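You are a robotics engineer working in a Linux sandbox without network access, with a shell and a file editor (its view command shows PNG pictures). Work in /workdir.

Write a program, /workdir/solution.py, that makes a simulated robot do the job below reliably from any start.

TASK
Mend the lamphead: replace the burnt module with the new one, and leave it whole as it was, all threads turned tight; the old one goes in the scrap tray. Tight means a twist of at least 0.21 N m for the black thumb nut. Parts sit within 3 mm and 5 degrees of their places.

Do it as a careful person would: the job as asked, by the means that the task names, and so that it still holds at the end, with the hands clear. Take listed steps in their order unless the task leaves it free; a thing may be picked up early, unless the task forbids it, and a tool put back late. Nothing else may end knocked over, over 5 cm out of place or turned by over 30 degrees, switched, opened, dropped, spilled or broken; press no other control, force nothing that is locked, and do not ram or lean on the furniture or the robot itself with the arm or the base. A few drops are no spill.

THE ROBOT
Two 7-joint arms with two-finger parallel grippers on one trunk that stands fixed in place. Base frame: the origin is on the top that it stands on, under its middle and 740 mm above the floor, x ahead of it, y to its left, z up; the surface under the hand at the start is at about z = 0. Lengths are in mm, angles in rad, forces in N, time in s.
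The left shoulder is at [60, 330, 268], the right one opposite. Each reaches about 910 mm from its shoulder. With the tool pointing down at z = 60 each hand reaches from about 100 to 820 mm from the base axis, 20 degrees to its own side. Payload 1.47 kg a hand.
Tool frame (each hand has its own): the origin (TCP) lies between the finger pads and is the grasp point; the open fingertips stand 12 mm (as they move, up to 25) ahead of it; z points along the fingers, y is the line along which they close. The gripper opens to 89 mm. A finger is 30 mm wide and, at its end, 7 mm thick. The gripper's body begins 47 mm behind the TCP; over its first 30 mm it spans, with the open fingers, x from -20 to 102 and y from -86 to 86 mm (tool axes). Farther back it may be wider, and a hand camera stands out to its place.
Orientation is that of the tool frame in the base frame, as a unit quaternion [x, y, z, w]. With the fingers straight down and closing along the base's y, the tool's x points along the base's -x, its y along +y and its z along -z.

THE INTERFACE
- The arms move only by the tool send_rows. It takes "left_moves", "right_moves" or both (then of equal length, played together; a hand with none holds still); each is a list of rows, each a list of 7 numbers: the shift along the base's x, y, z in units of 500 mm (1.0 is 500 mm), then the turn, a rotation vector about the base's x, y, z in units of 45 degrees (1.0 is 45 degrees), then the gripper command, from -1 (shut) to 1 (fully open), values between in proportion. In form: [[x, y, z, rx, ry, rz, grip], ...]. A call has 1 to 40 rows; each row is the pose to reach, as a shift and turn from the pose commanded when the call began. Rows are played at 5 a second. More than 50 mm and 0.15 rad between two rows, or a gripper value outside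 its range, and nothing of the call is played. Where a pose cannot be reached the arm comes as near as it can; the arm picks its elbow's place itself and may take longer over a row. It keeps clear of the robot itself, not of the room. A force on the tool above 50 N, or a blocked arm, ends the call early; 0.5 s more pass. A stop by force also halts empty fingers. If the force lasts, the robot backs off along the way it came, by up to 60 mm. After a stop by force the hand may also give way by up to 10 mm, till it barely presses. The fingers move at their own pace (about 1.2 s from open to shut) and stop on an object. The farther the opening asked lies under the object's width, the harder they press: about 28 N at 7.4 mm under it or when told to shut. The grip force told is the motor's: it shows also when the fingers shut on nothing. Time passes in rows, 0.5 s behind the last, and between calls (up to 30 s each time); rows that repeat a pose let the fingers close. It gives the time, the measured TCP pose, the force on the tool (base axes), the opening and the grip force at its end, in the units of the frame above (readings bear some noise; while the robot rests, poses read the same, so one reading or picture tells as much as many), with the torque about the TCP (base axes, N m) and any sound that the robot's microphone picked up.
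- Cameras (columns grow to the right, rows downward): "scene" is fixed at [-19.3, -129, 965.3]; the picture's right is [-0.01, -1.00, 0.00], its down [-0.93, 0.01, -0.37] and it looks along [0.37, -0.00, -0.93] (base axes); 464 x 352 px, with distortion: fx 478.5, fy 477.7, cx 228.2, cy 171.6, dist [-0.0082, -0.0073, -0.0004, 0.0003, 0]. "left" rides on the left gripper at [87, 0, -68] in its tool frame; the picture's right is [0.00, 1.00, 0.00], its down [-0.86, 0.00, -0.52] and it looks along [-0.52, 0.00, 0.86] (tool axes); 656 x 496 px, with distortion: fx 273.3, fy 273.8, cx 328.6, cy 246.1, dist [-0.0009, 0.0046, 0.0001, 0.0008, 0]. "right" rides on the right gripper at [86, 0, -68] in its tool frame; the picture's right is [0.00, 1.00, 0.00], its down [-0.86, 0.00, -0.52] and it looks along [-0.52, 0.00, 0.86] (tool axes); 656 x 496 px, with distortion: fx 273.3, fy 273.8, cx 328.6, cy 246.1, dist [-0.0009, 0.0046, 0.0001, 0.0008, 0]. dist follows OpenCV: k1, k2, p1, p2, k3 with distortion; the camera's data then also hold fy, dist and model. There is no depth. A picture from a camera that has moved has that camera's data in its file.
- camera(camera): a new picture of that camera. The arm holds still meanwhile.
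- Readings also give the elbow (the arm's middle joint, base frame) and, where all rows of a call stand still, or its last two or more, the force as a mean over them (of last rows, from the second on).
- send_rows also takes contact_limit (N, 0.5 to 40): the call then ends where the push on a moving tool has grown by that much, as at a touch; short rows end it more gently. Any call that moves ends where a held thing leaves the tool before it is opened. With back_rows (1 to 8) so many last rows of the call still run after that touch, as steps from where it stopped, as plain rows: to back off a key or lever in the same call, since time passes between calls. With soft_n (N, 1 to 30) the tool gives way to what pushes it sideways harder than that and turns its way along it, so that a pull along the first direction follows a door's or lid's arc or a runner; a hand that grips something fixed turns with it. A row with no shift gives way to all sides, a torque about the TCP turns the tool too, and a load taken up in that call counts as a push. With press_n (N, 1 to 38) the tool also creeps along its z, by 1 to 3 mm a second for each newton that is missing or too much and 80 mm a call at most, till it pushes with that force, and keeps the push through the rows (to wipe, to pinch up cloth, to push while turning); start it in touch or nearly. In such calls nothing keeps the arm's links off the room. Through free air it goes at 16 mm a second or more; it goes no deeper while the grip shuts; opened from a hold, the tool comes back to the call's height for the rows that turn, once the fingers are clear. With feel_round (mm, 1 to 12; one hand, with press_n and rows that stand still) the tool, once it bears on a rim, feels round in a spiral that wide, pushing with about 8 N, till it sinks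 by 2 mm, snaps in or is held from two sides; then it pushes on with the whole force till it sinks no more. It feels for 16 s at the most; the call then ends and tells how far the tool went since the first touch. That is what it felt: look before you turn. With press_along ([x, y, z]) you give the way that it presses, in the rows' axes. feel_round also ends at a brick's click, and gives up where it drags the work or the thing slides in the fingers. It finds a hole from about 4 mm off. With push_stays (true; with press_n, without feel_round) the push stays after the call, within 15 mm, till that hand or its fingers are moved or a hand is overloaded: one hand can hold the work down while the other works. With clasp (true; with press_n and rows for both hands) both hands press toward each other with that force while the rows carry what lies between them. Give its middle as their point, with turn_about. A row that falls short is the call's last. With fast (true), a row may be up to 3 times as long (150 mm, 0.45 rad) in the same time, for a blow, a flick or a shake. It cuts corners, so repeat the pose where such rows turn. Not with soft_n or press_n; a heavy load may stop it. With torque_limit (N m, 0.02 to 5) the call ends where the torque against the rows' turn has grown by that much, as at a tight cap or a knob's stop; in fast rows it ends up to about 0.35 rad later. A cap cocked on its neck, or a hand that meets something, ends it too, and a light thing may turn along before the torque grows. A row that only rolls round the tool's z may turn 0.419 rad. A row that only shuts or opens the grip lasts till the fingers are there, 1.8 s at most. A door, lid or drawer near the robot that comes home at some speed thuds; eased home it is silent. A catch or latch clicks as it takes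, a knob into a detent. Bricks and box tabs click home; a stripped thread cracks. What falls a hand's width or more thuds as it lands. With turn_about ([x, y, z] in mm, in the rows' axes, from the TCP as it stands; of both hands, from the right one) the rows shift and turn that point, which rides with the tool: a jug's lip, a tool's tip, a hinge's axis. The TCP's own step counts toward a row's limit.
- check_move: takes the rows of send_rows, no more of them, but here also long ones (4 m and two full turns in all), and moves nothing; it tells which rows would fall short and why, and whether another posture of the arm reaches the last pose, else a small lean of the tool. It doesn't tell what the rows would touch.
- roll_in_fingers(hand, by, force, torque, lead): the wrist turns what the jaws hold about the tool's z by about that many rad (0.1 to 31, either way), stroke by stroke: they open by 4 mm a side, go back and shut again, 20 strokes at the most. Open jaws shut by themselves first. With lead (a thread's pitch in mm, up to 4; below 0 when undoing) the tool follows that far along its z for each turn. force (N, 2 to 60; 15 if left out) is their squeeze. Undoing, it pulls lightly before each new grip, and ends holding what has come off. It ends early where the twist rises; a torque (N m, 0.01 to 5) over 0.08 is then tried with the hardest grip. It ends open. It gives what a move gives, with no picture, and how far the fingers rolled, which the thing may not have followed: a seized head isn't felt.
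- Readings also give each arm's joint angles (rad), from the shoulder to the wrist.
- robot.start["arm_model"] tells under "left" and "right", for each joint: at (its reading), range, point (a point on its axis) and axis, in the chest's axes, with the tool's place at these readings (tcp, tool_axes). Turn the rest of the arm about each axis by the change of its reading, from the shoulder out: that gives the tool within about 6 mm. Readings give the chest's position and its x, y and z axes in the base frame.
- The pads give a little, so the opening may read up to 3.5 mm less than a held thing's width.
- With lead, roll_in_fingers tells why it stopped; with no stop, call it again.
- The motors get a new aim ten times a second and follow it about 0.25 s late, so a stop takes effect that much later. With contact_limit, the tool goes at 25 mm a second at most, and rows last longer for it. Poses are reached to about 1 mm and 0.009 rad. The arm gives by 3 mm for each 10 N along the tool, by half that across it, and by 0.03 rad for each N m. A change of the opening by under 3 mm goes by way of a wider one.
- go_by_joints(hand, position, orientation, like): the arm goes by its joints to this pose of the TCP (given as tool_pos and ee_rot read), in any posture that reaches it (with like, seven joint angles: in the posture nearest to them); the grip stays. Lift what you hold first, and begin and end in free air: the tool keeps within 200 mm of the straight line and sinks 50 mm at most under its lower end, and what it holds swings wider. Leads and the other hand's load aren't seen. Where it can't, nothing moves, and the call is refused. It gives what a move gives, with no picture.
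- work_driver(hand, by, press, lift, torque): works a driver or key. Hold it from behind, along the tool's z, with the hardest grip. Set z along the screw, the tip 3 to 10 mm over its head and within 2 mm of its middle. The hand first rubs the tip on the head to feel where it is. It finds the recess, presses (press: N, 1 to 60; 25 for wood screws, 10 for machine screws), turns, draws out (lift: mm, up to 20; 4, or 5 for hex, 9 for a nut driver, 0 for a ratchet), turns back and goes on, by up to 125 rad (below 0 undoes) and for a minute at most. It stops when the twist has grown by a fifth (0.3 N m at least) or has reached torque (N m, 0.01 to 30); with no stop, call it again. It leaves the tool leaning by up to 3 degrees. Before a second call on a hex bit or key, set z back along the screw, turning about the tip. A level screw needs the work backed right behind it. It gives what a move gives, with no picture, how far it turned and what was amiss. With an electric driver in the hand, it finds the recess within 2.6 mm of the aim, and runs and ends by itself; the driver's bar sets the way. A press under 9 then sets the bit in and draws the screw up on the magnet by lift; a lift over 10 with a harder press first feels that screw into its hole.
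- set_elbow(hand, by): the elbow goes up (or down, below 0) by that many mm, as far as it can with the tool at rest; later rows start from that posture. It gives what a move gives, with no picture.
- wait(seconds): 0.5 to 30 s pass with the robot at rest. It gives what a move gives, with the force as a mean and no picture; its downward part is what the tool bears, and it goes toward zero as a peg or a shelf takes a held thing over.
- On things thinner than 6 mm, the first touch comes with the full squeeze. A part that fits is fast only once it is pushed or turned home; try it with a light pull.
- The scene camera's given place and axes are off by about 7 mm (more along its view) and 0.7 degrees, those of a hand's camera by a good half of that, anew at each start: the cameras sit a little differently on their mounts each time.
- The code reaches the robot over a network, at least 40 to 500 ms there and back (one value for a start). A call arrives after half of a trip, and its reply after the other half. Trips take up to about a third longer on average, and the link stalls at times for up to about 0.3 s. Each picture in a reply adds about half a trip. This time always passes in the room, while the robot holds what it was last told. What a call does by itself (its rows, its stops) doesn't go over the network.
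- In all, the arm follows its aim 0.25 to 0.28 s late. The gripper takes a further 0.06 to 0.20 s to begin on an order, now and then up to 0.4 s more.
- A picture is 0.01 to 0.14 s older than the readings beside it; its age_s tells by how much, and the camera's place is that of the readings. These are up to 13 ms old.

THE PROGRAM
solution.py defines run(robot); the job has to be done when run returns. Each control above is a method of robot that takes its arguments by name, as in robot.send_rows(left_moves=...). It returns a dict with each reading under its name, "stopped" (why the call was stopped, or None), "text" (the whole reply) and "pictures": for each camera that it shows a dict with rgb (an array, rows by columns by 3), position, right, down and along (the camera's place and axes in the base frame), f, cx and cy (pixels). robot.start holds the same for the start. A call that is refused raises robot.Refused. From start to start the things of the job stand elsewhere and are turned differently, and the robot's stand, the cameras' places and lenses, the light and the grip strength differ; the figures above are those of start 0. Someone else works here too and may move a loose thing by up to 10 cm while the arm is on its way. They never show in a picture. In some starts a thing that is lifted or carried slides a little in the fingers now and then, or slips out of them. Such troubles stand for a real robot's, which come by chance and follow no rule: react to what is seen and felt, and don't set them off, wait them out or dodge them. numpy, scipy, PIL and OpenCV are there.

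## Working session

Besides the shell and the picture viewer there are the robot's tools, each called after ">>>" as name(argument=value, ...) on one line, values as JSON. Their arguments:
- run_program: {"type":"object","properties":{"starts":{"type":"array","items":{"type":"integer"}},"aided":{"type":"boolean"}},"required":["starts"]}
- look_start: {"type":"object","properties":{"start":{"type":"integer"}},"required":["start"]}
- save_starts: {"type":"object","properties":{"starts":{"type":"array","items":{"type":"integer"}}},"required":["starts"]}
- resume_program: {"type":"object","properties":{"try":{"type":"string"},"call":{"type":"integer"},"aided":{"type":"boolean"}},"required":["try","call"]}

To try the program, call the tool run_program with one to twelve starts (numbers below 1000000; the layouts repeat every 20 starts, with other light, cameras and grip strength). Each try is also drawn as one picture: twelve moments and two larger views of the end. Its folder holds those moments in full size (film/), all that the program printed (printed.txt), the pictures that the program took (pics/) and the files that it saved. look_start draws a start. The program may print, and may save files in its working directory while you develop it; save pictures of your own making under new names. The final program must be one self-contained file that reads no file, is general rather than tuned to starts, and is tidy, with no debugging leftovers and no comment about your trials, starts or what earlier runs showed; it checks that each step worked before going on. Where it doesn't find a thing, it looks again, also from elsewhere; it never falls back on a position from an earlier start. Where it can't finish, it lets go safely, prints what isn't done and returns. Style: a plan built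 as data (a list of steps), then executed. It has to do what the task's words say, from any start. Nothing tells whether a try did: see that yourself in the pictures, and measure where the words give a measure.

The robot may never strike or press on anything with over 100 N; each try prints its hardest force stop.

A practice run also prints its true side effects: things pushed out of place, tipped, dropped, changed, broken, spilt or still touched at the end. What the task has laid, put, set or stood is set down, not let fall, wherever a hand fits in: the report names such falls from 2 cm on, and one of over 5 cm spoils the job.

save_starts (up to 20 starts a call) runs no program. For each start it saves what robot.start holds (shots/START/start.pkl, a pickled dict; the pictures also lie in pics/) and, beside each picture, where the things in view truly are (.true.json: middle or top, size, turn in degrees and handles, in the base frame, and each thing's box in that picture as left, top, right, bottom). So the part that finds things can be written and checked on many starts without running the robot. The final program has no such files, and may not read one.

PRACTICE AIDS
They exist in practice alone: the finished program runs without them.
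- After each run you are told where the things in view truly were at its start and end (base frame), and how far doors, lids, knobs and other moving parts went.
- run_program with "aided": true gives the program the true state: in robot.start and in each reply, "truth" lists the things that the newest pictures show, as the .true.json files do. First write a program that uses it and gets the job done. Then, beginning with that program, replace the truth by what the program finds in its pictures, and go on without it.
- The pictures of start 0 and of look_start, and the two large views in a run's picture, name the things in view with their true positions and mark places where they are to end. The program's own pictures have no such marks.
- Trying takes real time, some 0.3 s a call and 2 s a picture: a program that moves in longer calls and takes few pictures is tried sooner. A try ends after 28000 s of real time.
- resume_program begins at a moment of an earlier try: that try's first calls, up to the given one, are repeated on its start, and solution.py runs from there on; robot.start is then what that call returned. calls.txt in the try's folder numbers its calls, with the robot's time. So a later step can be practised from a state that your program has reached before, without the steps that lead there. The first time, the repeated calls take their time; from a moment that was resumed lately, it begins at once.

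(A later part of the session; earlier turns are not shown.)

```bash
cd /workdir; cat src/a_geometry.py src/d_bench.py; cat dev/debug.py
```

```text
"""Mend the lamphead: open it, swap the burnt module for the new one and close it again.

Lengths are in mm, angles in rad. Poses are 4x4 matrices in the base frame. A thing's frame lies in
the middle of its underside, x along its length. A hand's frame lies at the TCP, with z pointing
back along the fingers, y along the line on which they close and x away from the hand's camera.
"""
from dataclasses import dataclass, field, replace
from itertools import cycle

import cv2
import numpy as np
from numpy import pi as PI
from numpy.linalg import inv, norm
from scipy import ndimage
from scipy.optimize import least_squares
from scipy.spatial.transform import Rotation


class Trouble(Exception):
    """A step did not go as it should; it may be tried again."""


# ---------------------------------------------------------------- geometry

def wrap(angle, period=2 * PI):
    return (angle + period / 2) % period - period / 2


def twist(vector):
    """The pose made of a shift and a rotation vector."""
    pose = np.eye(4)
    pose[:3, 3] = vector[:3]
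    pose[:3, :3] = Rotation.from_rotvec(vector[3:6]).as_matrix()
    return pose


def pitched(angle):
    return twist([0, 0, 0, 0, angle, 0])


def frame(x=0.0, y=0.0, z=0.0, yaw=0.0):
    return twist([x, y, z, 0, 0, yaw])


def yaw_of(pose):
    return np.arctan2(pose[1, 0] - pose[0, 1], pose[0, 0] + pose[1, 1])


def upright(pose, z):
    """The level pose with this one's place and heading, at the height z."""
    return frame(pose[0, 3], pose[1, 3], z, yaw_of(pose))


def raised(pose, height):
    return frame(z=height) @ pose


def gap(start, goal):
    """Shift and rotation vector, in base axes, from one pose to another."""
    turn = Rotation.from_matrix(goal[:3, :3] @ start[:3, :3].T).as_rotvec()
    return np.r_[goal[:3, 3] - start[:3, 3], turn]


def lean_of(pose):
    """The rotation vector that is left of a pose when its heading is taken out."""
    return gap(np.eye(4), frame(yaw=-yaw_of(pose)) @ pose)[3:]


def shifted(pose, step):
    """The pose after a step as gap() gives it."""
    moved = twist(step)
    moved[:3, :3] = moved[:3, :3] @ pose[:3, :3]
    moved[:3, 3] += pose[:3, 3]
    return moved


def apart(one, other):
    return norm(one[:2, 3] - other[:2, 3])


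def carry(pose, points):
    return points @ pose[:3, :3].T + pose[:3, 3]


def lattice(xs, ys, z):
    """Points of a level grid, indexed by x and y."""
    x, y = np.meshgrid(xs, ys, indexing="ij")
    return np.stack([x, y, np.full(x.shape, float(z))], -1)


def slab(back, front, half_width, z):
    """Points that cover a level rectangle, at most 12 mm apart."""
    xs = np.linspace(back, front, int((front - back) / 12) + 2)
    ys = np.linspace(-half_width, half_width, int(half_width / 6) + 2)
    return lattice(xs, ys, z).reshape(-1, 3)


# ---------------------------------------------------------------- the things

@dataclass(frozen=True)
class Shape:
    length: float
    width: float
    height: float
    tone: str = ""            # the colour measure that sets it off from its surroundings
    symmetry: float = PI      # turn after which it looks the same; 0 for a round thing
    walls: bool = True        # whether its sides share that colour
    grip: float = 0.0         # height of the TCP over its underside when it is picked up
    holes: tuple = ()         # cut-outs: place along its length and shape
    mark: object = None       # the shape of a feature in its middle that shows better than its outline
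    core: str = ""            # a second colour that its middle must show
    shaded: str = ""          # the colour measure to use in the fingers' shade, if it is another
    slope: float = np.inf     # how steeply it rises from its front edge

    @property
    def is_plate(self):
        return self.length > 3 * self.width

    def depth(self, x, y):
        """How far points lie outside its outline (below 0: inside)."""
        if not self.symmetry:
            return np.hypot(x, y) - self.width / 2
        return np.maximum(abs(x) - self.length / 2, abs(y) - self.width / 2)

    def solid(self, x, y):
        return np.all([self.depth(x, y) < 0] + [hole.depth(x - place, y) > 0 for place, hole in self.holes], 0)

    def outline(self):
        """Points on the edge of its top and their outward normals."""
        if not self.symmetry:
            normals = np.array([(np.cos(a), np.sin(a), 0) for a in np.arange(32) * PI / 16])
            return normals * self.width / 2 + (0, 0, self.height), normals
        x, y, z = self.length / 2, self.width / 2, self.height
        along = np.linspace(2 - x, x - 2, max(18, int(x / 1.5)))
        across = np.linspace(1.5 - y, y - 1.5, int(y / 0.85))
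        pairs = [[(a, s * y, z), (0, s, 0)] for a in along for s in (-1, 1)]
        pairs += [[(s * x, a, z), (s, 0, 0)] for a in across for s in (-1, 1)]
        return np.array(pairs).transpose(1, 0, 2)

    def turns(self):
        """The turns about its upright axis that leave it as it is, the smallest first."""
        step = self.symmetry or PI / 6
        return sorted(wrap(np.arange(0, 2 * PI - 0.01, step)), key=abs)


def disc(diameter, height=0, tone="", **more):
    return Shape(diameter, diameter, height, tone, symmetry=0, **more)


STUDS = (-80.0, 80.0)         # places along the lamphead
NESTS = (-44.0, 0.0, 44.0)
STUD_TOP = 104.0
NUT_FREE = 102.0              # a nut's underside when it has been drawn off the thread
NEST_FLOOR = 45.0
TRAY_FLOOR = 4.0
THREAD_PITCH = 1.25
UNDERCUT = 10.0               # how much deeper a plate is gripped where there is room under it
TIGHT = 0.3                   # N m at the wrist, safely over the 0.21 asked for

NUT = disc(30, 18, "dark", grip=27.5, mark=disc(9.6, 18, "hollow", walls=False))
HOOD = Shape(192, 56, 11, "purple", grip=22.5, holes=((0, Shape(124, 34, 0)),))
LENS = Shape(184, 50, 9, "glass", grip=23.3)
REFLECTOR = Shape(184, 44, 12, "metal", walls=False, grip=24.2, holes=tuple((x, disc(29)) for x in NESTS))
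MODULE = Shape(32, 32, 12, "white", symmetry=PI / 2, walls=False, grip=28.0, core="yellow", shaded="metal")
BURNT = replace(MODULE, tone="scorched", core="dark", shaded="")
ON_EDGE = Shape(12, 32, 32, "odd", grip=34.0)       # a toppled module; its top faces along x
FACE_DOWN = Shape(32, 32, 12, "copper", symmetry=PI / 2, grip=26.5)
SCRAPPED = Shape(32, 32, 12, "not red", symmetry=PI / 2)
TRAY = Shape(130, 100, 30, "red")
LEAFLET = Shape(424, 196, 270, slope=2.0)
WALL = Shape(1000, 3000, 900)
LAMP_BODY = [(0, Shape(244, 84, 12)), (0, Shape(214, 56, 58))] + [(x, disc(10, STUD_TOP)) for x in STUDS]
ROBOT_BODY = [((60, 330), 63), ((60, -330), 63), ((0, 0), 75)]      # middles and radii of its columns


@dataclass(eq=False)
class Thing:
    name: str
    shape: Shape
    seat: tuple = None        # where it belongs: place along the lamphead and height
    place: str = "lamp"       # "lamp", "hand", "table", "tray" or "lost"
    pose: np.ndarray = None   # where it was last known to be
    guises: tuple = ()        # the shapes that it can show, the upright one first

    def __post_init__(self):
        self.guises = (self.shape, *self.guises)



# ---------------------------------------------------------------- the bench

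CELL = 5.0
GROUND = lattice(np.arange(0, 800, CELL), np.arange(-800, 800, CELL), 0)
HOVER = 42.0                  # height over a grasp from which the hand takes its last look
REST = Shape(190, 80, 0)      # the room kept for a plate that lies across the two nuts
FOLDED = 220.0                # a low hand nearer to its shoulder than this folds the elbow to its end
LOW = 36.0                    # height at which things are carried over the bare table


def read_map(cells, points):
    """What a map over GROUND says at these points."""
    places = np.moveaxis((points - GROUND[0, 0])[..., :2] / CELL, -1, 0)
    return ndimage.map_coordinates(cells.astype(float), places, order=1)


def off_robot(points):
    """How far points lie from the robot's columns."""
    return np.min([norm(points[..., :2] - middle, axis=-1) - radius for middle, radius in ROBOT_BODY], 0)


def footprint(shape):
    return slab(-shape.length / 2, shape.length / 2, shape.width / 2, 0)


class Bench:
    """What is known of the table and of all that stands on it."""

    def __init__(self):
        self.things = {thing.name: thing for thing in (
            Thing("first nut", NUT, (STUDS[0], 90.0)),
            Thing("second nut", NUT, (STUDS[1], 90.0)),
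            Thing("hood", HOOD, (0.0, 79.0)),
            Thing("lens plate", LENS, (0.0, 70.0)),
            Thing("reflector", REFLECTOR, (0.0, 58.0)),
            Thing("burnt module", BURNT, guises=(ON_EDGE, FACE_DOWN)),
            Thing("new module", MODULE, place="table", guises=(ON_EDGE, FACE_DOWN)),
            Thing("scrap tray", TRAY, place="table"))}
        self.nuts = [self.things["first nut"], self.things["second nut"]]
        self.lamp = None
        self.rest = None      # where the nuts are laid, as far apart as on the lamphead
        self.fixtures = []    # poses and shapes of the wall and the leaflet
        self.bare = np.ones(GROUND.shape[:2], bool)      # where there is table, with nothing unknown on it

    def seat(self, thing):
        return self.lamp @ frame(thing.seat[0], 0, thing.seat[1])

    def rest_for(self, nut):
        return self.rest @ frame(nut.seat[0])

    def set_lamp(self, hood):
        self.lamp = upright(hood, 0)
        for thing in self.things.values():
            if thing.seat and thing.place == "lamp":
                thing.pose = self.seat(thing)

    def bodies(self, skip):
        yield from self.fixtures
        if self.lamp is not None:
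            yield from ((self.lamp @ frame(x), shape) for x, shape in LAMP_BODY)
        for thing in self.things.values():
            if thing.pose is not None and thing.place not in ("hand", "lost") and thing not in skip:
                yield thing.pose, thing.shape

    def heights(self, points, margin, skip=()):
        """The height of what stands within the margin of each point."""
        top = np.zeros(points.shape[:-1])
        for pose, shape in self.bodies(skip):
            x, y, _ = np.moveaxis(carry(inv(upright(pose, 0)), points), -1, 0)
            height = np.minimum(shape.height, shape.slope * np.maximum(y + shape.width / 2 + margin, 0.01))
            height += pose[2, 3] + pose[2, 0] * x + pose[2, 1] * y
            top = np.maximum(top, np.where(shape.depth(x, y) < margin, height, 0))
        return top

    def screen(self, skip):
        """A test for points that lie off the table, under other things, or behind them as seen from an eye."""
        def screened(eye, points):
            hidden = (self.heights(points, 4, skip) > max(points[0, 0, 2] - 12, 0)) | (read_map(self.bare, points) < 0.5)
            for z in (25, 40, 55, 75, 100, 150, 220):
                if points[0, 0, 2] < z < eye[2]:
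                    between = points + (eye - points) * (z - points[..., 2:]) / (eye[2] - points[..., 2:])
                    hidden |= (self.heights(between, 3, skip) > z) | (off_robot(between) < 5)
            return hidden
        return screened

    def is_clear(self, hand, opening, skip):
        """Whether the gripper keeps off everything at this pose."""
        points = carry(hand, gripper_points(opening))
        tops = self.heights(points, 4, skip)
        return np.all(points[:, 2] > np.where(tops > 0, tops + 2.5, 0))

    def tippings(self, arm, thing, pose):
        """Leaned grasps that can give a toppled module a quarter turn, with the shape and pose that it then counts as having."""
        lying = thing.shape
        turned = thing.guises[0] if lying is ON_EDGE else ON_EDGE
        for heading in (0,) if lying is ON_EDGE else lying.turns():
            middle = pose @ frame(z=lying.height / 2, yaw=heading)
            for turn, lean, after in ((0, PI / 3, PI / 6), (PI, -PI / 6, PI / 3)):
                ahead, up = (max(17 * np.sin(abs(angle)) - shape.height / 2, 0) for angle, shape in ((after, turned), (lean, lying)))
                grasp = middle @ frame(ahead, 0, up, turn) @ pitched(lean) @ frame(z=fingertip(lying.width))
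                if arm.handy([grasp]) and self.is_clear(grasp, lying.width + 22, [thing]):
                    yield grasp, turned, middle @ pitched(PI / 2) @ frame(z=-turned.height / 2)

    def routes(self, arm, goal):
        """Ways to the goal, or to a place over it, that pass over everything: (effort, waypoints), the least first.

        The effort is the length of the way, counted many times over where it has to be high.
        """
        here, turn = arm.pose, arm.turn_to(goal)
        terrain = np.maximum(self.heights(GROUND, 14) + 18, LOW)
        load = carry(arm.hold, footprint(arm.load.shape)) if arm.load else np.zeros((0, 3))
        body = np.r_[load, gripper_points(arm.opening if arm.load else max(arm.opening, 44.5 * (arm.grip + 1)))]

        def route(bow, lead):
            count = int(np.clip(max((apart(here, goal) + 2 * norm(bow)) / 22, abs(turn) / 0.11), 1, 34))
            shares = np.linspace(0, 1, count + 1)
            bulge = np.sin(PI * shares)
            places = here[:2, 3] + np.outer(shares, (goal - here)[:2, 3]) + np.outer(bulge, bow)
            yaws = yaw_of(here) + turn * (shares + lead * bulge)
            leans = np.outer(1 - shares, lean_of(here)) + np.outer(shares, lean_of(goal))
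            poses = [frame(*place, 0, yaw) @ twist([0, 0, 0, *lean]) for place, yaw, lean in zip(places, yaws, leans)]
            points = np.array([carry(pose, body) for pose in poses])
            needs = (np.maximum(read_map(terrain, points), LOW) - points[..., 2]).max(1)
            folded = np.sqrt(np.maximum(FOLDED ** 2 - ((places - arm.shoulder[:2, 3]) ** 2).sum(1), 0))
            needs[1:-1] = np.maximum(needs, folded + 20)[1:-1]
            line = np.linspace(here[2, 3], goal[2, 3], count + 1)
            zs = np.maximum(ndimage.maximum_filter1d(needs, 3), line.min() if arm.load else line)
            zs[0], zs[-1] = max(zs[0], line[0]), max(zs[-1], line[-1])
            zs = np.minimum(np.maximum.accumulate(zs), np.maximum.accumulate(zs[::-1])[::-1])
            if zs.max() > max(400, line.max()) or np.any(off_robot(points[1:, :len(load)]) < 10):
                return np.inf, []
            effort = (norm(np.diff(places, axis=0), axis=1) + 30 * abs(np.diff(yaws))) @ (zs * needs)[1:] / 60 ** 2
            return effort, [raised(pose, z) for pose, z in zip(poses, zs)] + [raised(poses[-1], max(needs[-1], line[-1]))]

        bows = [(0, 0), (70, 0), (150, 0)] + [(-70, 0), (0, 90), (0, -90)] * bool(arm.load)
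        found = [min((route(bow, lead) for lead in (0, 0.3, -0.3)), key=lambda way: way[0]) for bow in bows]
        return sorted((way for way in found if way[1]), key=lambda way: way[0])

    def places(self, thing, arm, taker, heading):
        """Free places for a thing, with the hand turned so far from it, and what speaks against each: the best first."""
        shape = thing.shape
        free = self.bare & (self.heights(GROUND, 4) == 0)
        if self.rest is not None:
            free &= REST.depth(*np.moveaxis(carry(inv(self.rest), GROUND), -1, 0)[:2]) > 0
        room = ndimage.distance_transform_edt(np.pad(free, 1))[1:-1, 1:-1] * CELL
        room = np.minimum(room, off_robot(GROUND) - 30)
        middles = GROUND[::4, ::4].reshape(-1, 3)
        cost = np.zeros(len(middles))
        for user in {arm, taker}:
            cost += 4 * np.maximum(abs(norm(middles - user.shoulder[:3, 3], axis=1) - 410) - 120, 0)
            cost += 4 * np.maximum(300 - norm(middles - user.shoulder[:3, 3] * (1, -1, 1), axis=1), 0)
        bearings = np.arctan2(*(middles - arm.shoulder[:3, 3]).T[1::-1])
        distance = norm(middles[:, :2] - thing.pose[:2, 3], axis=1)
        choices = []
        for yaw in np.arange(12) * PI / 6:
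            spine = carry(frame(yaw=yaw), lattice(np.linspace(-0.5, 0.5, 7) * (shape.length - shape.width), [0], 0))
            around = read_map(room, middles + spine).min(0) - shape.width / 2
            winding = abs(wrap(bearings - yaw - heading + PI))
            total = cost - 3 * np.minimum(around, 55) + 15 * winding
            guess = total + distance + 30 * abs(wrap(yaw - yaw_of(thing.pose), shape.symmetry or 2 * PI))
            choices += [(guess[i], total[i], i, yaw) for i in np.flatnonzero((around > 32) & (winding < 2.2))]
        offered = []
        for _, total, i, yaw in sorted(choices):
            pose = frame(*middles[i], yaw)
            if all(apart(pose, other) > 45 for _, other in offered):
                if self.is_clear(pose @ frame(z=shape.grip, yaw=heading), shape.width + 30, [thing]):
                    offered.append((total, pose))
            if len(offered) == 14:
                break
        return offered

    def spots(self, arm, taker):
        """Poses of the hand that set its load down where the taker can get at it again, the best first."""
        thing, rated = arm.load, []
        for cost, place in self.places(thing, arm, taker, -yaw_of(arm.hold)):
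            if thing.shape is not thing.guises[0] and not any(self.tippings(taker, thing, place)):
                cost += 1000
            hands = [place @ frame(yaw=turn) @ inv(arm.hold) for turn in thing.shape.turns()[:1 + thing.shape.is_plate]]
            for hand in arm.handy(hands):
                ways = self.routes(arm, raised(hand, 20))
                if ways and self.is_clear(raised(hand, UNDERCUT + 3), thing.shape.width + 14, [thing]):
                    rated.append((cost + ways[0][0], hand))
        return [hand for _, hand in sorted(rated, key=lambda rating: rating[0])]

    def block(self, pose, shape):
        """Keep this part of the table out of use."""
        self.fixtures.append((upright(pose, 0), shape))


# ================================================================ development logging
import pickle as _pk, time as _tm, sys as _sys, traceback as _tb
_LOG = open("log.txt", "w")
_STATE = {"n": 0, "job": None, "t": 0}
def _log(*a):
    print(f"[{_STATE['t']:.0f}]", *a, file=_LOG); _LOG.flush()
def _p(pose):
    if pose is None: return "None"
    lean = np.degrees(gap(np.eye(4), frame(yaw=-yaw_of(pose)) @ pose)[3:5])
    return f"({pose[0,3]:.1f},{pose[1,3]:.1f},{pose[2,3]:.1f} y{np.degrees(yaw_of(pose)):.1f} l{lean[0]:.1f},{lean[1]:.1f})"
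def _fmt(x):
    if isinstance(x, np.ndarray) and x.shape == (4, 4): return _p(x)
    if isinstance(x, (Thing, Arm)): return x.name
    if isinstance(x, Shape): return x.tone
    if isinstance(x, View): return f"view{x.n}"
    if isinstance(x, (float, np.floating)): return f"{x:.2f}"
    if isinstance(x, (tuple, list)) and len(x) < 4: return "[" + " ".join(map(_fmt, x)) + "]"
    if isinstance(x, (str, int, bool, np.bool_)) or x is None: return str(x)[:200]
    return "."
def _trace(owner, name):
    f = owner[name] if isinstance(owner, dict) else getattr(owner, name)
    def g(*a, **k):
        try: r = f(*a, **k)
        except Trouble as e: r = e
        extra = ""
        if a and isinstance(a[0], Arm):
            m = a[0]; _STATE["t"] = m.reply["time_s"]
            extra = f" @{_p(m.pose)} op{m.opening} F{m.read('ft_force').tolist()} j{m.read('joint angles').round(1).tolist()}" + (f" STOP {m.reply['stopped'][:140]}" if m.reply["stopped"] else "")
            if name == "move": a = (a[0], a[-1])
        if name == "check_hold": extra = " hold" + _p(a[1].hold)
        if isinstance(r, Trouble):
            _log(name, *[_fmt(x) for x in a], "-> TROUBLE", extra, a[0].reply["text"][-300:].replace("\n", "|") if "short" in str(r) and isinstance(a[0], Arm) else ""); raise r
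        if name == "measure": extra = _p(a[1].pose) + a[1].shape.tone
        if name != "search" or len(a[0]) > 1 or r[1] > 0.35: _log(name, *[_fmt(x) for x in a], "->", _fmt(r), extra)
        return r
    if isinstance(owner, dict): owner[name] = g
    else: setattr(owner, name, g)
for _n in ("move", "roll", "set_fingers", "raise_elbow"): _trace(Arm, _n)
for _n in ("check_hold", "nest_brightness", "lies_in_tray", "over_tray_floor", "measure", "check_rest"): _trace(Job, _n)
for _n in ("refine", "find_leaflet", "search"): _trace(globals(), _n)
def _look(self):
    o = self.robot.camera(camera=self.name)
    v = View(self.camera, o["pictures"][self.name], self.pose, self.opening)
    _STATE["n"] += 1; v.n = _STATE["n"]
    pic = dict(o["pictures"][self.name]); pic["rgb"] = cv2.imencode(".png", pic["rgb"])[1]
    _pk.dump({"picture": pic, "hand": v.hand, "opening": self.opening, "camera": vars(self.camera), "truth": o.get("truth"), "hold": self.hold if self.load else None,
              "load": self.load and self.load.name}, open(f"v{v.n:03d}.pkl", "wb"))
    near = [f"{t['name']}{t['centre']}y{t['yaw']}t{t['tilt']}" for t in o.get("truth") or [] if "centre" in t and (t["tilt"] > 3 or np.hypot(*(np.array(t["centre"][:2]) - v.hand[:2, 3])) < 130 and not (t["centre"][2] in (51, 64, 77, 84, 85, 99) and abs(t["centre"][0] % 50 - 25) > 22 and v.hand[2, 3] > 0))]
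    _log("look", self.name, v.n, _p(v.hand), *near)
    return v
Arm.look = _look
def _can(self, poses):
    try: t = self.robot.check_move(**self.rows(self.pose, poses))["text"]
    except self.robot.Refused as e: t = "fall short REFUSED " + str(e)
    if "fall short" in t: _log("  no way", self.name, _p(poses[-1]), len(poses), t[:170])
    return "fall short" not in t
Arm.can_follow = _can
def attempt(robot, what, action, *arguments):
    _log("=====", what)
    try:
        action(*arguments)
    except (Trouble, robot.Refused) as trouble:
        _STATE["prints"] = _STATE.get("prints", 0) + 1
        if _STATE.get("last") != str(trouble) and _STATE["prints"] < 9: print(f"[{_STATE['t']:.0f}] {what}: {str(trouble)[:130]}")
        _STATE["last"] = str(trouble); _log("!!!!!", what, trouble)
        if "slipped" in str(trouble):
            j = arguments[0] if arguments else action.__self__
            for m in j.arms:
                if m.pose[2, 3] < 300:
                    _log("   slip at", _p(m.pose), m.opening, m.reply["stopped"], [m.reply[k] for k in m.reply if "sound" in k])
                    for t in j.things.values():
                        if t.place == "lost": _log("   lost", t.name, _p(t.pose))
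        return False
    if what == "measure the lamphead":
        j = arguments[0]; _log("camera", gap(np.eye(4), j.main.camera.error).round(4), _p(j.bench.lamp))
    return True
_run = run
def run(robot):
    try: _run(robot)
    except Exception as e:
        _log(_tb.format_exc()); print("CRASH", repr(e), _tb.extract_tb(e.__traceback__)[-1][1:3])
```

```bash
cd /workdir; cat src/b_vision.py
```

```text
# ---------------------------------------------------------------- seeing

def camera_pose(picture):
    u, _, vt = np.linalg.svd(np.array([picture["right"], picture["down"], picture["along"]], float).T)
    pose = frame(*picture["position"])
    pose[:3, :3] = u @ vt
    return pose


def fingertip(opening):
    """How far the fingertips stand ahead of the TCP."""
    return np.interp(opening, [20, 32, 44, 50, 56, 70, 89], [25.2, 25, 24, 23.1, 22.2, 19, 12])


@dataclass
class Camera:
    """A hand's camera: its stated seat on the hand, that seat's error and the table's colour in it."""
    seat: np.ndarray
    error: np.ndarray = field(default_factory=lambda: np.eye(4))
    table: np.ndarray = None
    doubt: float = 3.0        # mm by which it may still be off

    def learn_table(self, views):
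        ground = lattice(np.arange(120, 420, 6), np.arange(-600, 600, 6), 0).reshape(-1, 3)
        colours = np.concatenate([np.stack([view.sample(hue, ground) for hue in view.hues], 1)
                                  [view.sample(view.clear, ground) > 0.99] for view in views])
        self.table = np.median(colours, 0)
        for _ in range(3):
            self.table = np.median(colours[abs(colours - self.table).max(1) < 0.06], 0)


class View:
    """One picture of a hand's camera, with its geometry and its colour measures."""

    def __init__(self, camera, picture, hand, opening):
        self.camera, self.hand = camera, hand
        self.focal = np.array([picture["f"], picture.get("fy", picture["f"])])
        self.centre = np.array([picture["cx"], picture["cy"]])
        self.distortion = picture.get("dist", np.zeros(5))
        self.rgb = picture["rgb"].astype(np.float32)
        red, green, blue = np.log(cv2.GaussianBlur(self.rgb, (0, 0), 1.0) + 6).transpose(2, 0, 1)
        self.hues = (red - blue, red - 2 * green + blue)
        self.light = green
        self.clear = self.past_gripper(opening)
        self.measures = {}

    @property
    def pose(self):
        return self.hand @ self.camera.seat @ self.camera.error

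    def project(self, points):
        """Pixels of points; those far outside the field of view land far outside the picture."""
        local = carry(inv(self.pose), points)
        flat = np.clip(local[..., :2] / np.maximum(local[..., 2:], 1.0), -2.5, 2.5)
        x, y = flat[..., 0], flat[..., 1]
        k1, k2, p1, p2, k3 = self.distortion
        r2 = x * x + y * y
        gain = 1 + r2 * (k1 + r2 * (k2 + r2 * k3))
        bent = np.stack([x * gain + 2 * p1 * x * y + p2 * (r2 + 2 * x * x),
                         y * gain + p1 * (r2 + 2 * y * y) + 2 * p2 * x * y], -1)
        return bent * self.focal + self.centre

    def sample(self, image, points):
        return pixels(image, self.project(points))

    def past_gripper(self, opening):
        """1 where the gripper does not hide the room."""
        mask = np.zeros(self.light.shape, np.float32)
        mask[5:int(0.91 * len(mask)), 5:-5] = 1
        inner, tip = opening / 2, fingertip(opening) + 1.5
        finger = [(inner, -tip), (inner + 9, -tip), (inner, 22), (inner + 25, 22)]
        linkage = [(inner + 4, 17), (inner + 24, 17), (inner + 44, 50), (8, 62)]
        for side in (-1, 1):
            for section in (finger, linkage):
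                corners = np.array([(x, side * y, z) for x in (-16, 16) for y, z in section])
                outline = np.rint(self.project(carry(self.hand, corners))).astype(np.int32)
                cv2.fillConvexPoly(mask, cv2.convexHull(outline), 0)
        return mask

    def measure(self, name):
        """A picture that is near 0 on the bare table and near 1 on things of the named colour."""
        if not self.measures:
            cool, tint = self.camera.table[0] - self.hues[0], self.hues[1] - self.camera.table[1]
            odd = np.hypot(cool, 0.7 * tint)
            plain = (odd < 0.05) & (self.clear > 0)
            level = np.median(self.light[plain] if plain.sum() > 500 else self.light)
            light = self.light - level
            red, green, blue = (self.rgb / np.exp(level)).transpose(2, 0, 1)
            warmth = np.exp(self.camera.table[0] / 2)
            table, smooth = (odd < 0.055) & (light > -0.8), cv2.GaussianBlur(tint, (0, 0), 1.2)
            self.measures = {
                "table": table.astype(np.float32),
                "warm": (table | (cool < -0.3)).astype(np.float32),
                "yellow": -smooth / 0.2,
                "scorched": np.clip(np.minimum(smooth / 0.1, 4 - smooth / 0.1), -0.3, 1.0),
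                "purple": (blue - green + 0.15) / 0.75,
                "odd": np.minimum(odd / 0.18, 1.2),
                "red": np.minimum(-cool / 0.7, tint),
                "not red": 1 - tint,
                "copper": np.clip(-cool / 0.4, -0.5, 1.2),
                "glass": np.clip(cool / 0.09, -0.5, 1.0),
                "metal": np.clip(cool / 0.32, -0.5, 1.0),
                "white": np.clip(np.minimum(light / 0.35, odd / 0.12), -0.3, 1.2),
                "hollow": -light / 1.2,
                "dark": 1.15 - (red - 0.5 * blue) / (warmth - 0.5 / warmth) * 1.3,
            }
        return self.measures[name]


def pixels(image, places):
    return ndimage.map_coordinates(image, [places[..., 1], places[..., 0]], order=1, cval=0.0)


def overhead(view, name, points):
    """A colour measure at these points, from 0 to 1, and whether the view shows them."""
    places = view.project(points)
    return np.clip(2.5 * pixels(view.measure(name), places) - 0.75, 0, 1), pixels(view.clear, places) > 0.99


def best_match(picture, points, template, size, yaws):
    """The pose in an overhead picture that suits a template (x, y -> weights) best, and its score."""
    cell = points[1, 0, 0] - points[0, 0, 0]
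    span = np.arange(-int(size / cell), int(size / cell) + 1) * cell
    scores = []
    for yaw in yaws:
        local = carry(frame(yaw=-yaw), lattice(span, span, 0))
        weights = template(local[..., 0], local[..., 1]).astype(np.float32)
        response = cv2.filter2D(picture.astype(np.float32), -1, weights, borderType=cv2.BORDER_CONSTANT)
        place = np.unravel_index(response.argmax(), response.shape)
        scores.append((response[place], *points[place][:2], yaw))
    score, x, y, yaw = max(scores)
    return frame(x, y, 0, yaw), score


def search(views, shape, around, reach, screened=None):
    """The likeliest pose of a thing that lies level at the height of `around`, and a score up to 1.

    screened(eye, points) tells which points lie under or behind other things.
    """
    size = np.hypot(shape.length, shape.width) / 2 + 12
    cell = 2.0 if reach < 300 else 3.0
    span = np.arange(-reach - size, reach + size, cell)
    floor = around[2, 3]
    points = lattice(around[0, 3] + span, around[1, 3] + span, floor + shape.height * (0.6 if shape.walls else 1))
    total, core, weight = 0.003, 0.0, 0.01
    for view in views:
        value, seen = overhead(view, shape.tone, points)
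        if screened:
            seen &= ~screened(view.pose[:3, 3], points)
        sharpness = seen * (300 / norm(points - view.pose[:3, 3], axis=-1)) ** 2
        total, weight = total + value * sharpness, weight + sharpness
        if shape.core:
            core += overhead(view, shape.core, points)[0] * sharpness
    if shape.core:
        total *= ndimage.maximum_filter(np.minimum(2 * core / weight, 1), 2 * round(8 / cell) + 1)

    def template(x, y):
        inside = shape.solid(x, y)
        outside = (shape.depth(x, y) < 11) & ~ndimage.binary_dilation(inside, iterations=1 + shape.walls)
        return inside / inside.sum() - outside / outside.sum()

    step = 8 / size if shape.symmetry else PI
    yaws = yaw_of(around) + np.arange(-0.5, 0.5, step / (shape.symmetry or PI)) * shape.symmetry
    pose, score = best_match(total / weight, points, template, size, yaws)
    return raised(pose, floor), score


def edges(view, shape, pose, reach):
    """Look across the outline for its edges: model points, pixels found, their normals, points in view."""
    points, normals = shape.outline()
    if shape.walls:
        facing = ((carry(inv(pose), view.pose[:3, 3]) - points) * normals).sum(1) > 0
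        points[facing, 2] = 0
    places = view.project(carry(pose, points))
    along = view.project(carry(pose, points + 0.1 * np.cross((0, 0, 1), normals))) - places
    along /= norm(along, axis=1, keepdims=True) + 1e-9
    across = along[:, ::-1] * (1, -1)
    across *= np.sign(((view.project(carry(pose, points + 0.1 * normals)) - places) * across).sum(1))[:, None]
    offsets = np.arange(-reach - 2, reach + 2.1, 0.5)
    lines = places[:, None] + offsets[:, None] * across[:, None]
    profile = sum(pixels(view.measure(shape.tone), lines + k * along[:, None]) for k in (-1.5, 0, 1.5)) / 3
    fall = -2 * ndimage.gaussian_filter1d(profile, 1.6, axis=1, order=1, mode="nearest")
    peak = np.clip((fall * np.exp(-0.5 * (offsets / (1.3 * reach)) ** 2)).argmax(1), 1, len(offsets) - 2)
    before, top, after = (fall[np.arange(len(points)), peak + k] for k in (-1, 0, 1))
    offset = offsets[peak] + 0.5 * np.clip(0.5 * (before - after) / np.minimum(before - 2 * top + after, -1e-6), -1, 1)
    found = places + offset[:, None] * across
    visible = (pixels(view.clear, found - 2.5 * across) > 0.99) & (pixels(view.clear, places - 2.5 * across) > 0.99)
    if shape.tone in ("glass", "metal"):
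        visible &= sum(pixels(view.measure("warm"), found + k * across) for k in (3, 4.5, 6)) > 1.5
    good = visible & (top > 0.05) & (abs(offset) < reach)
    return points[good], found[good], across[good], visible.sum()


def refine(views, shape, pose, spread, reach=10, calibrate=False):
    """Fit a thing's outline to its edges; spread is how far each of its six freedoms is in doubt.

    With calibrate, the error of the camera's seat is fitted as well. Gives the pose and the share
    of the outline in view that lies on an edge.
    """
    camera, shape = views[0].camera, shape.mark or shape
    error = camera.error
    spread = np.r_[spread, 0.5, [3, 3, 3, 0.01, 0.01, 0.01] if calibrate else []]
    state = np.zeros(len(spread))

    def misfits(state):
        change = state * spread
        if calibrate:
            camera.error = error @ twist(change[7:])
        moved = pose @ twist(change[:6])
        return np.concatenate([((view.project(carry(moved, points)) - found) * across).sum(1) + change[6]
                               for view, (points, found, across, _) in zip(views, seen)])

    for width in (reach, 0.7 * reach, 0.4 * reach, 3, 3):
        seen = [edges(view, shape, pose @ twist((state * spread)[:6]), max(width, 3)) for view in views]
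        scale = max(0.5, width / 5)
        state = least_squares(lambda s: np.r_[np.arcsinh(misfits(s) / scale) * 0.7, s], state, method="lm").x
    support = (abs(misfits(state)) < 1.3).sum() / max(25, sum(count for *_, count in seen))
    return pose @ twist((state * spread)[:6]), support


def refine_level(views, shape, pose, reach=10, calibrate=False):
    """The same for a thing that lies level on a floor of known height."""
    doubt = 0.01 if calibrate else views[0].camera.doubt
    fitted, support = refine(views, shape, pose, (8, 8, doubt, 1e-5, 1e-5, 0.2 if shape.symmetry else 1e-5), reach, calibrate)
    return upright(fitted, pose[2, 3]), support


def lies_flat(pose):
    return abs(pose[2, 3]) < 2.5 and norm(lean_of(pose)) < 0.045


def refine_resting(views, shape, pose):
    """The same for a thing that may lean on something or lie on top of it."""
    tilt = 0.15 if shape.symmetry else 1e-5
    for reach in (20, 10):
        pose, support = refine(views, shape, pose, (10, 10, 12, tilt, tilt, 0.2 if shape.symmetry else 1e-5), reach)
    if -6 < pose[2, 3] < 2.5 + views[0].camera.doubt and norm(lean_of(pose)) * shape.length < 8:
        return refine_level(views, shape, upright(pose, 0))
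    return pose, support


def facing_top(views, pose):
    """The pose of a module on its edge, turned so that x points out of its top and not out of its copper back."""
    vote = 0
    for view in views:
        eye = carry(inv(pose), view.pose[:3, 3])
        face = [(np.copysign(ON_EDGE.length / 2, eye[0]), y, z) for y in (-13, 0, 13) for z in (3, 16, 29)]
        vote += eye[0] / norm(eye) * (0.5 - np.median(view.sample(view.measure("copper"), carry(pose, np.array(face)))))
    return pose if vote > 0 else pose @ frame(yaw=PI)


def find_leaflet(points, bare):
    """The leaflet's pose, from the straight foot and the two ends of what hides the table."""
    def template(x, y):
        half = LEAFLET.length / 2
        foot = (abs(x) < half) & (y > 0) & (y < 40)
        front = (abs(x) < half) & (y < 0) & (y > -20)
        ends = (abs(x) > half) & (abs(x) < half + 40) & (y > 0) & (y < 40)
        return foot / foot.sum() - 0.5 * front / front.sum() - 0.5 * ends / ends.sum()

    pose, score = best_match(~bare, points, template, LEAFLET.length / 2 + 50, np.radians(np.arange(-150, -29, 2)))
    return pose @ frame(y=LEAFLET.width / 2 - 8), score
```

```bash
cd /workdir; ls runs | tail -14; cat dev/lg.sh; grep -n "fell short\|TROUBLE" runs/021*5*/log.txt | cut -c1-700 | head
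```

```text
020_start19
020_start2
020_start3
020_start5
020_start7
020_start9
021_start0
021_start1
021_start12
021_start2
021_start3
021_start5
021_start7
021_start9
#!/bin/bash
# lg.sh run from to : compact log
awk -v a=$2 -v b=$3 '{t=substr($1,2,length($1)-2)+0; if(t>=a&&t<=b)print}' /workdir/runs/$1/log.txt | sed -E 's/ j\[[^]]*\]//; s/stopped in row [0-9]+ \((left|right) hand\): the force on the tool changed by as much as was asked; the commanded pose now lies on the row.s line, as far along as the tool got/TOUCH/; s/ STOP .*//; s/ l-?0\.0,-?0\.0//g; s/(left|right) //; s/black thumb nut/nut/g; s/\.0([],y])/\1/g' | cut -c1-${4:-200}
340:[974] move right (225.7,-446.9,27.5 y149.7 l0.0,0.0) -> TROUBLE  @(225.3,-446.7,46.3 y150.1 l0.1,0.0) op52.6 F[0.8, 0.1, -0.6] j[-0.8, -0.6, 0.4, 3.2, 0.4, 0.6, -0.3] right hand out of reach, approached as far as the arm can: row 2 (row 2: the arm would meet the robot's body; short by 4.0 mm and 0.0 rad)|right joints allow a turn about the tool's z of: [0.0, -2.793]|chest position: [0.1, -0.1, 268.1]|chest axes: [[1.0, 0.0, 0.0], [0.0, 1.0, 0.0], [0.0, 0.0, 1.0]]
341:[974] check_rest . -> TROUBLE  
342:[974] !!!!! put the reflector back the right hand fell short of its goal
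360:[987] move right (225.6,-447.0,27.5 y149.7 l0.0,0.0) -> TROUBLE  @(225.3,-446.8,49.2 y149.7 l0.4,-0.0) op52.6 F[-0.4, -0.1, 0.1] j[-0.9, -0.7, 0.4, 3.2, 0.4, 0.6, -0.3] right hand out of reach, approached as far as the arm can: row 1 (row 1: the arm would meet the robot's body; short by 3.0 mm and 0.0 rad)|right joints allow a turn about the tool's z of: [0.0, -2.793]|chest position: [0.1, -0.1, 268.1]|chest axes: [[1.0, 0.0, 0.0], [0.0, 1.0, 0.0], [0.0, 0.0, 1.0]]
361:[987] check_rest . -> TROUBLE  
362:[987] !!!!! put the reflector back the right hand fell short of its goal
```

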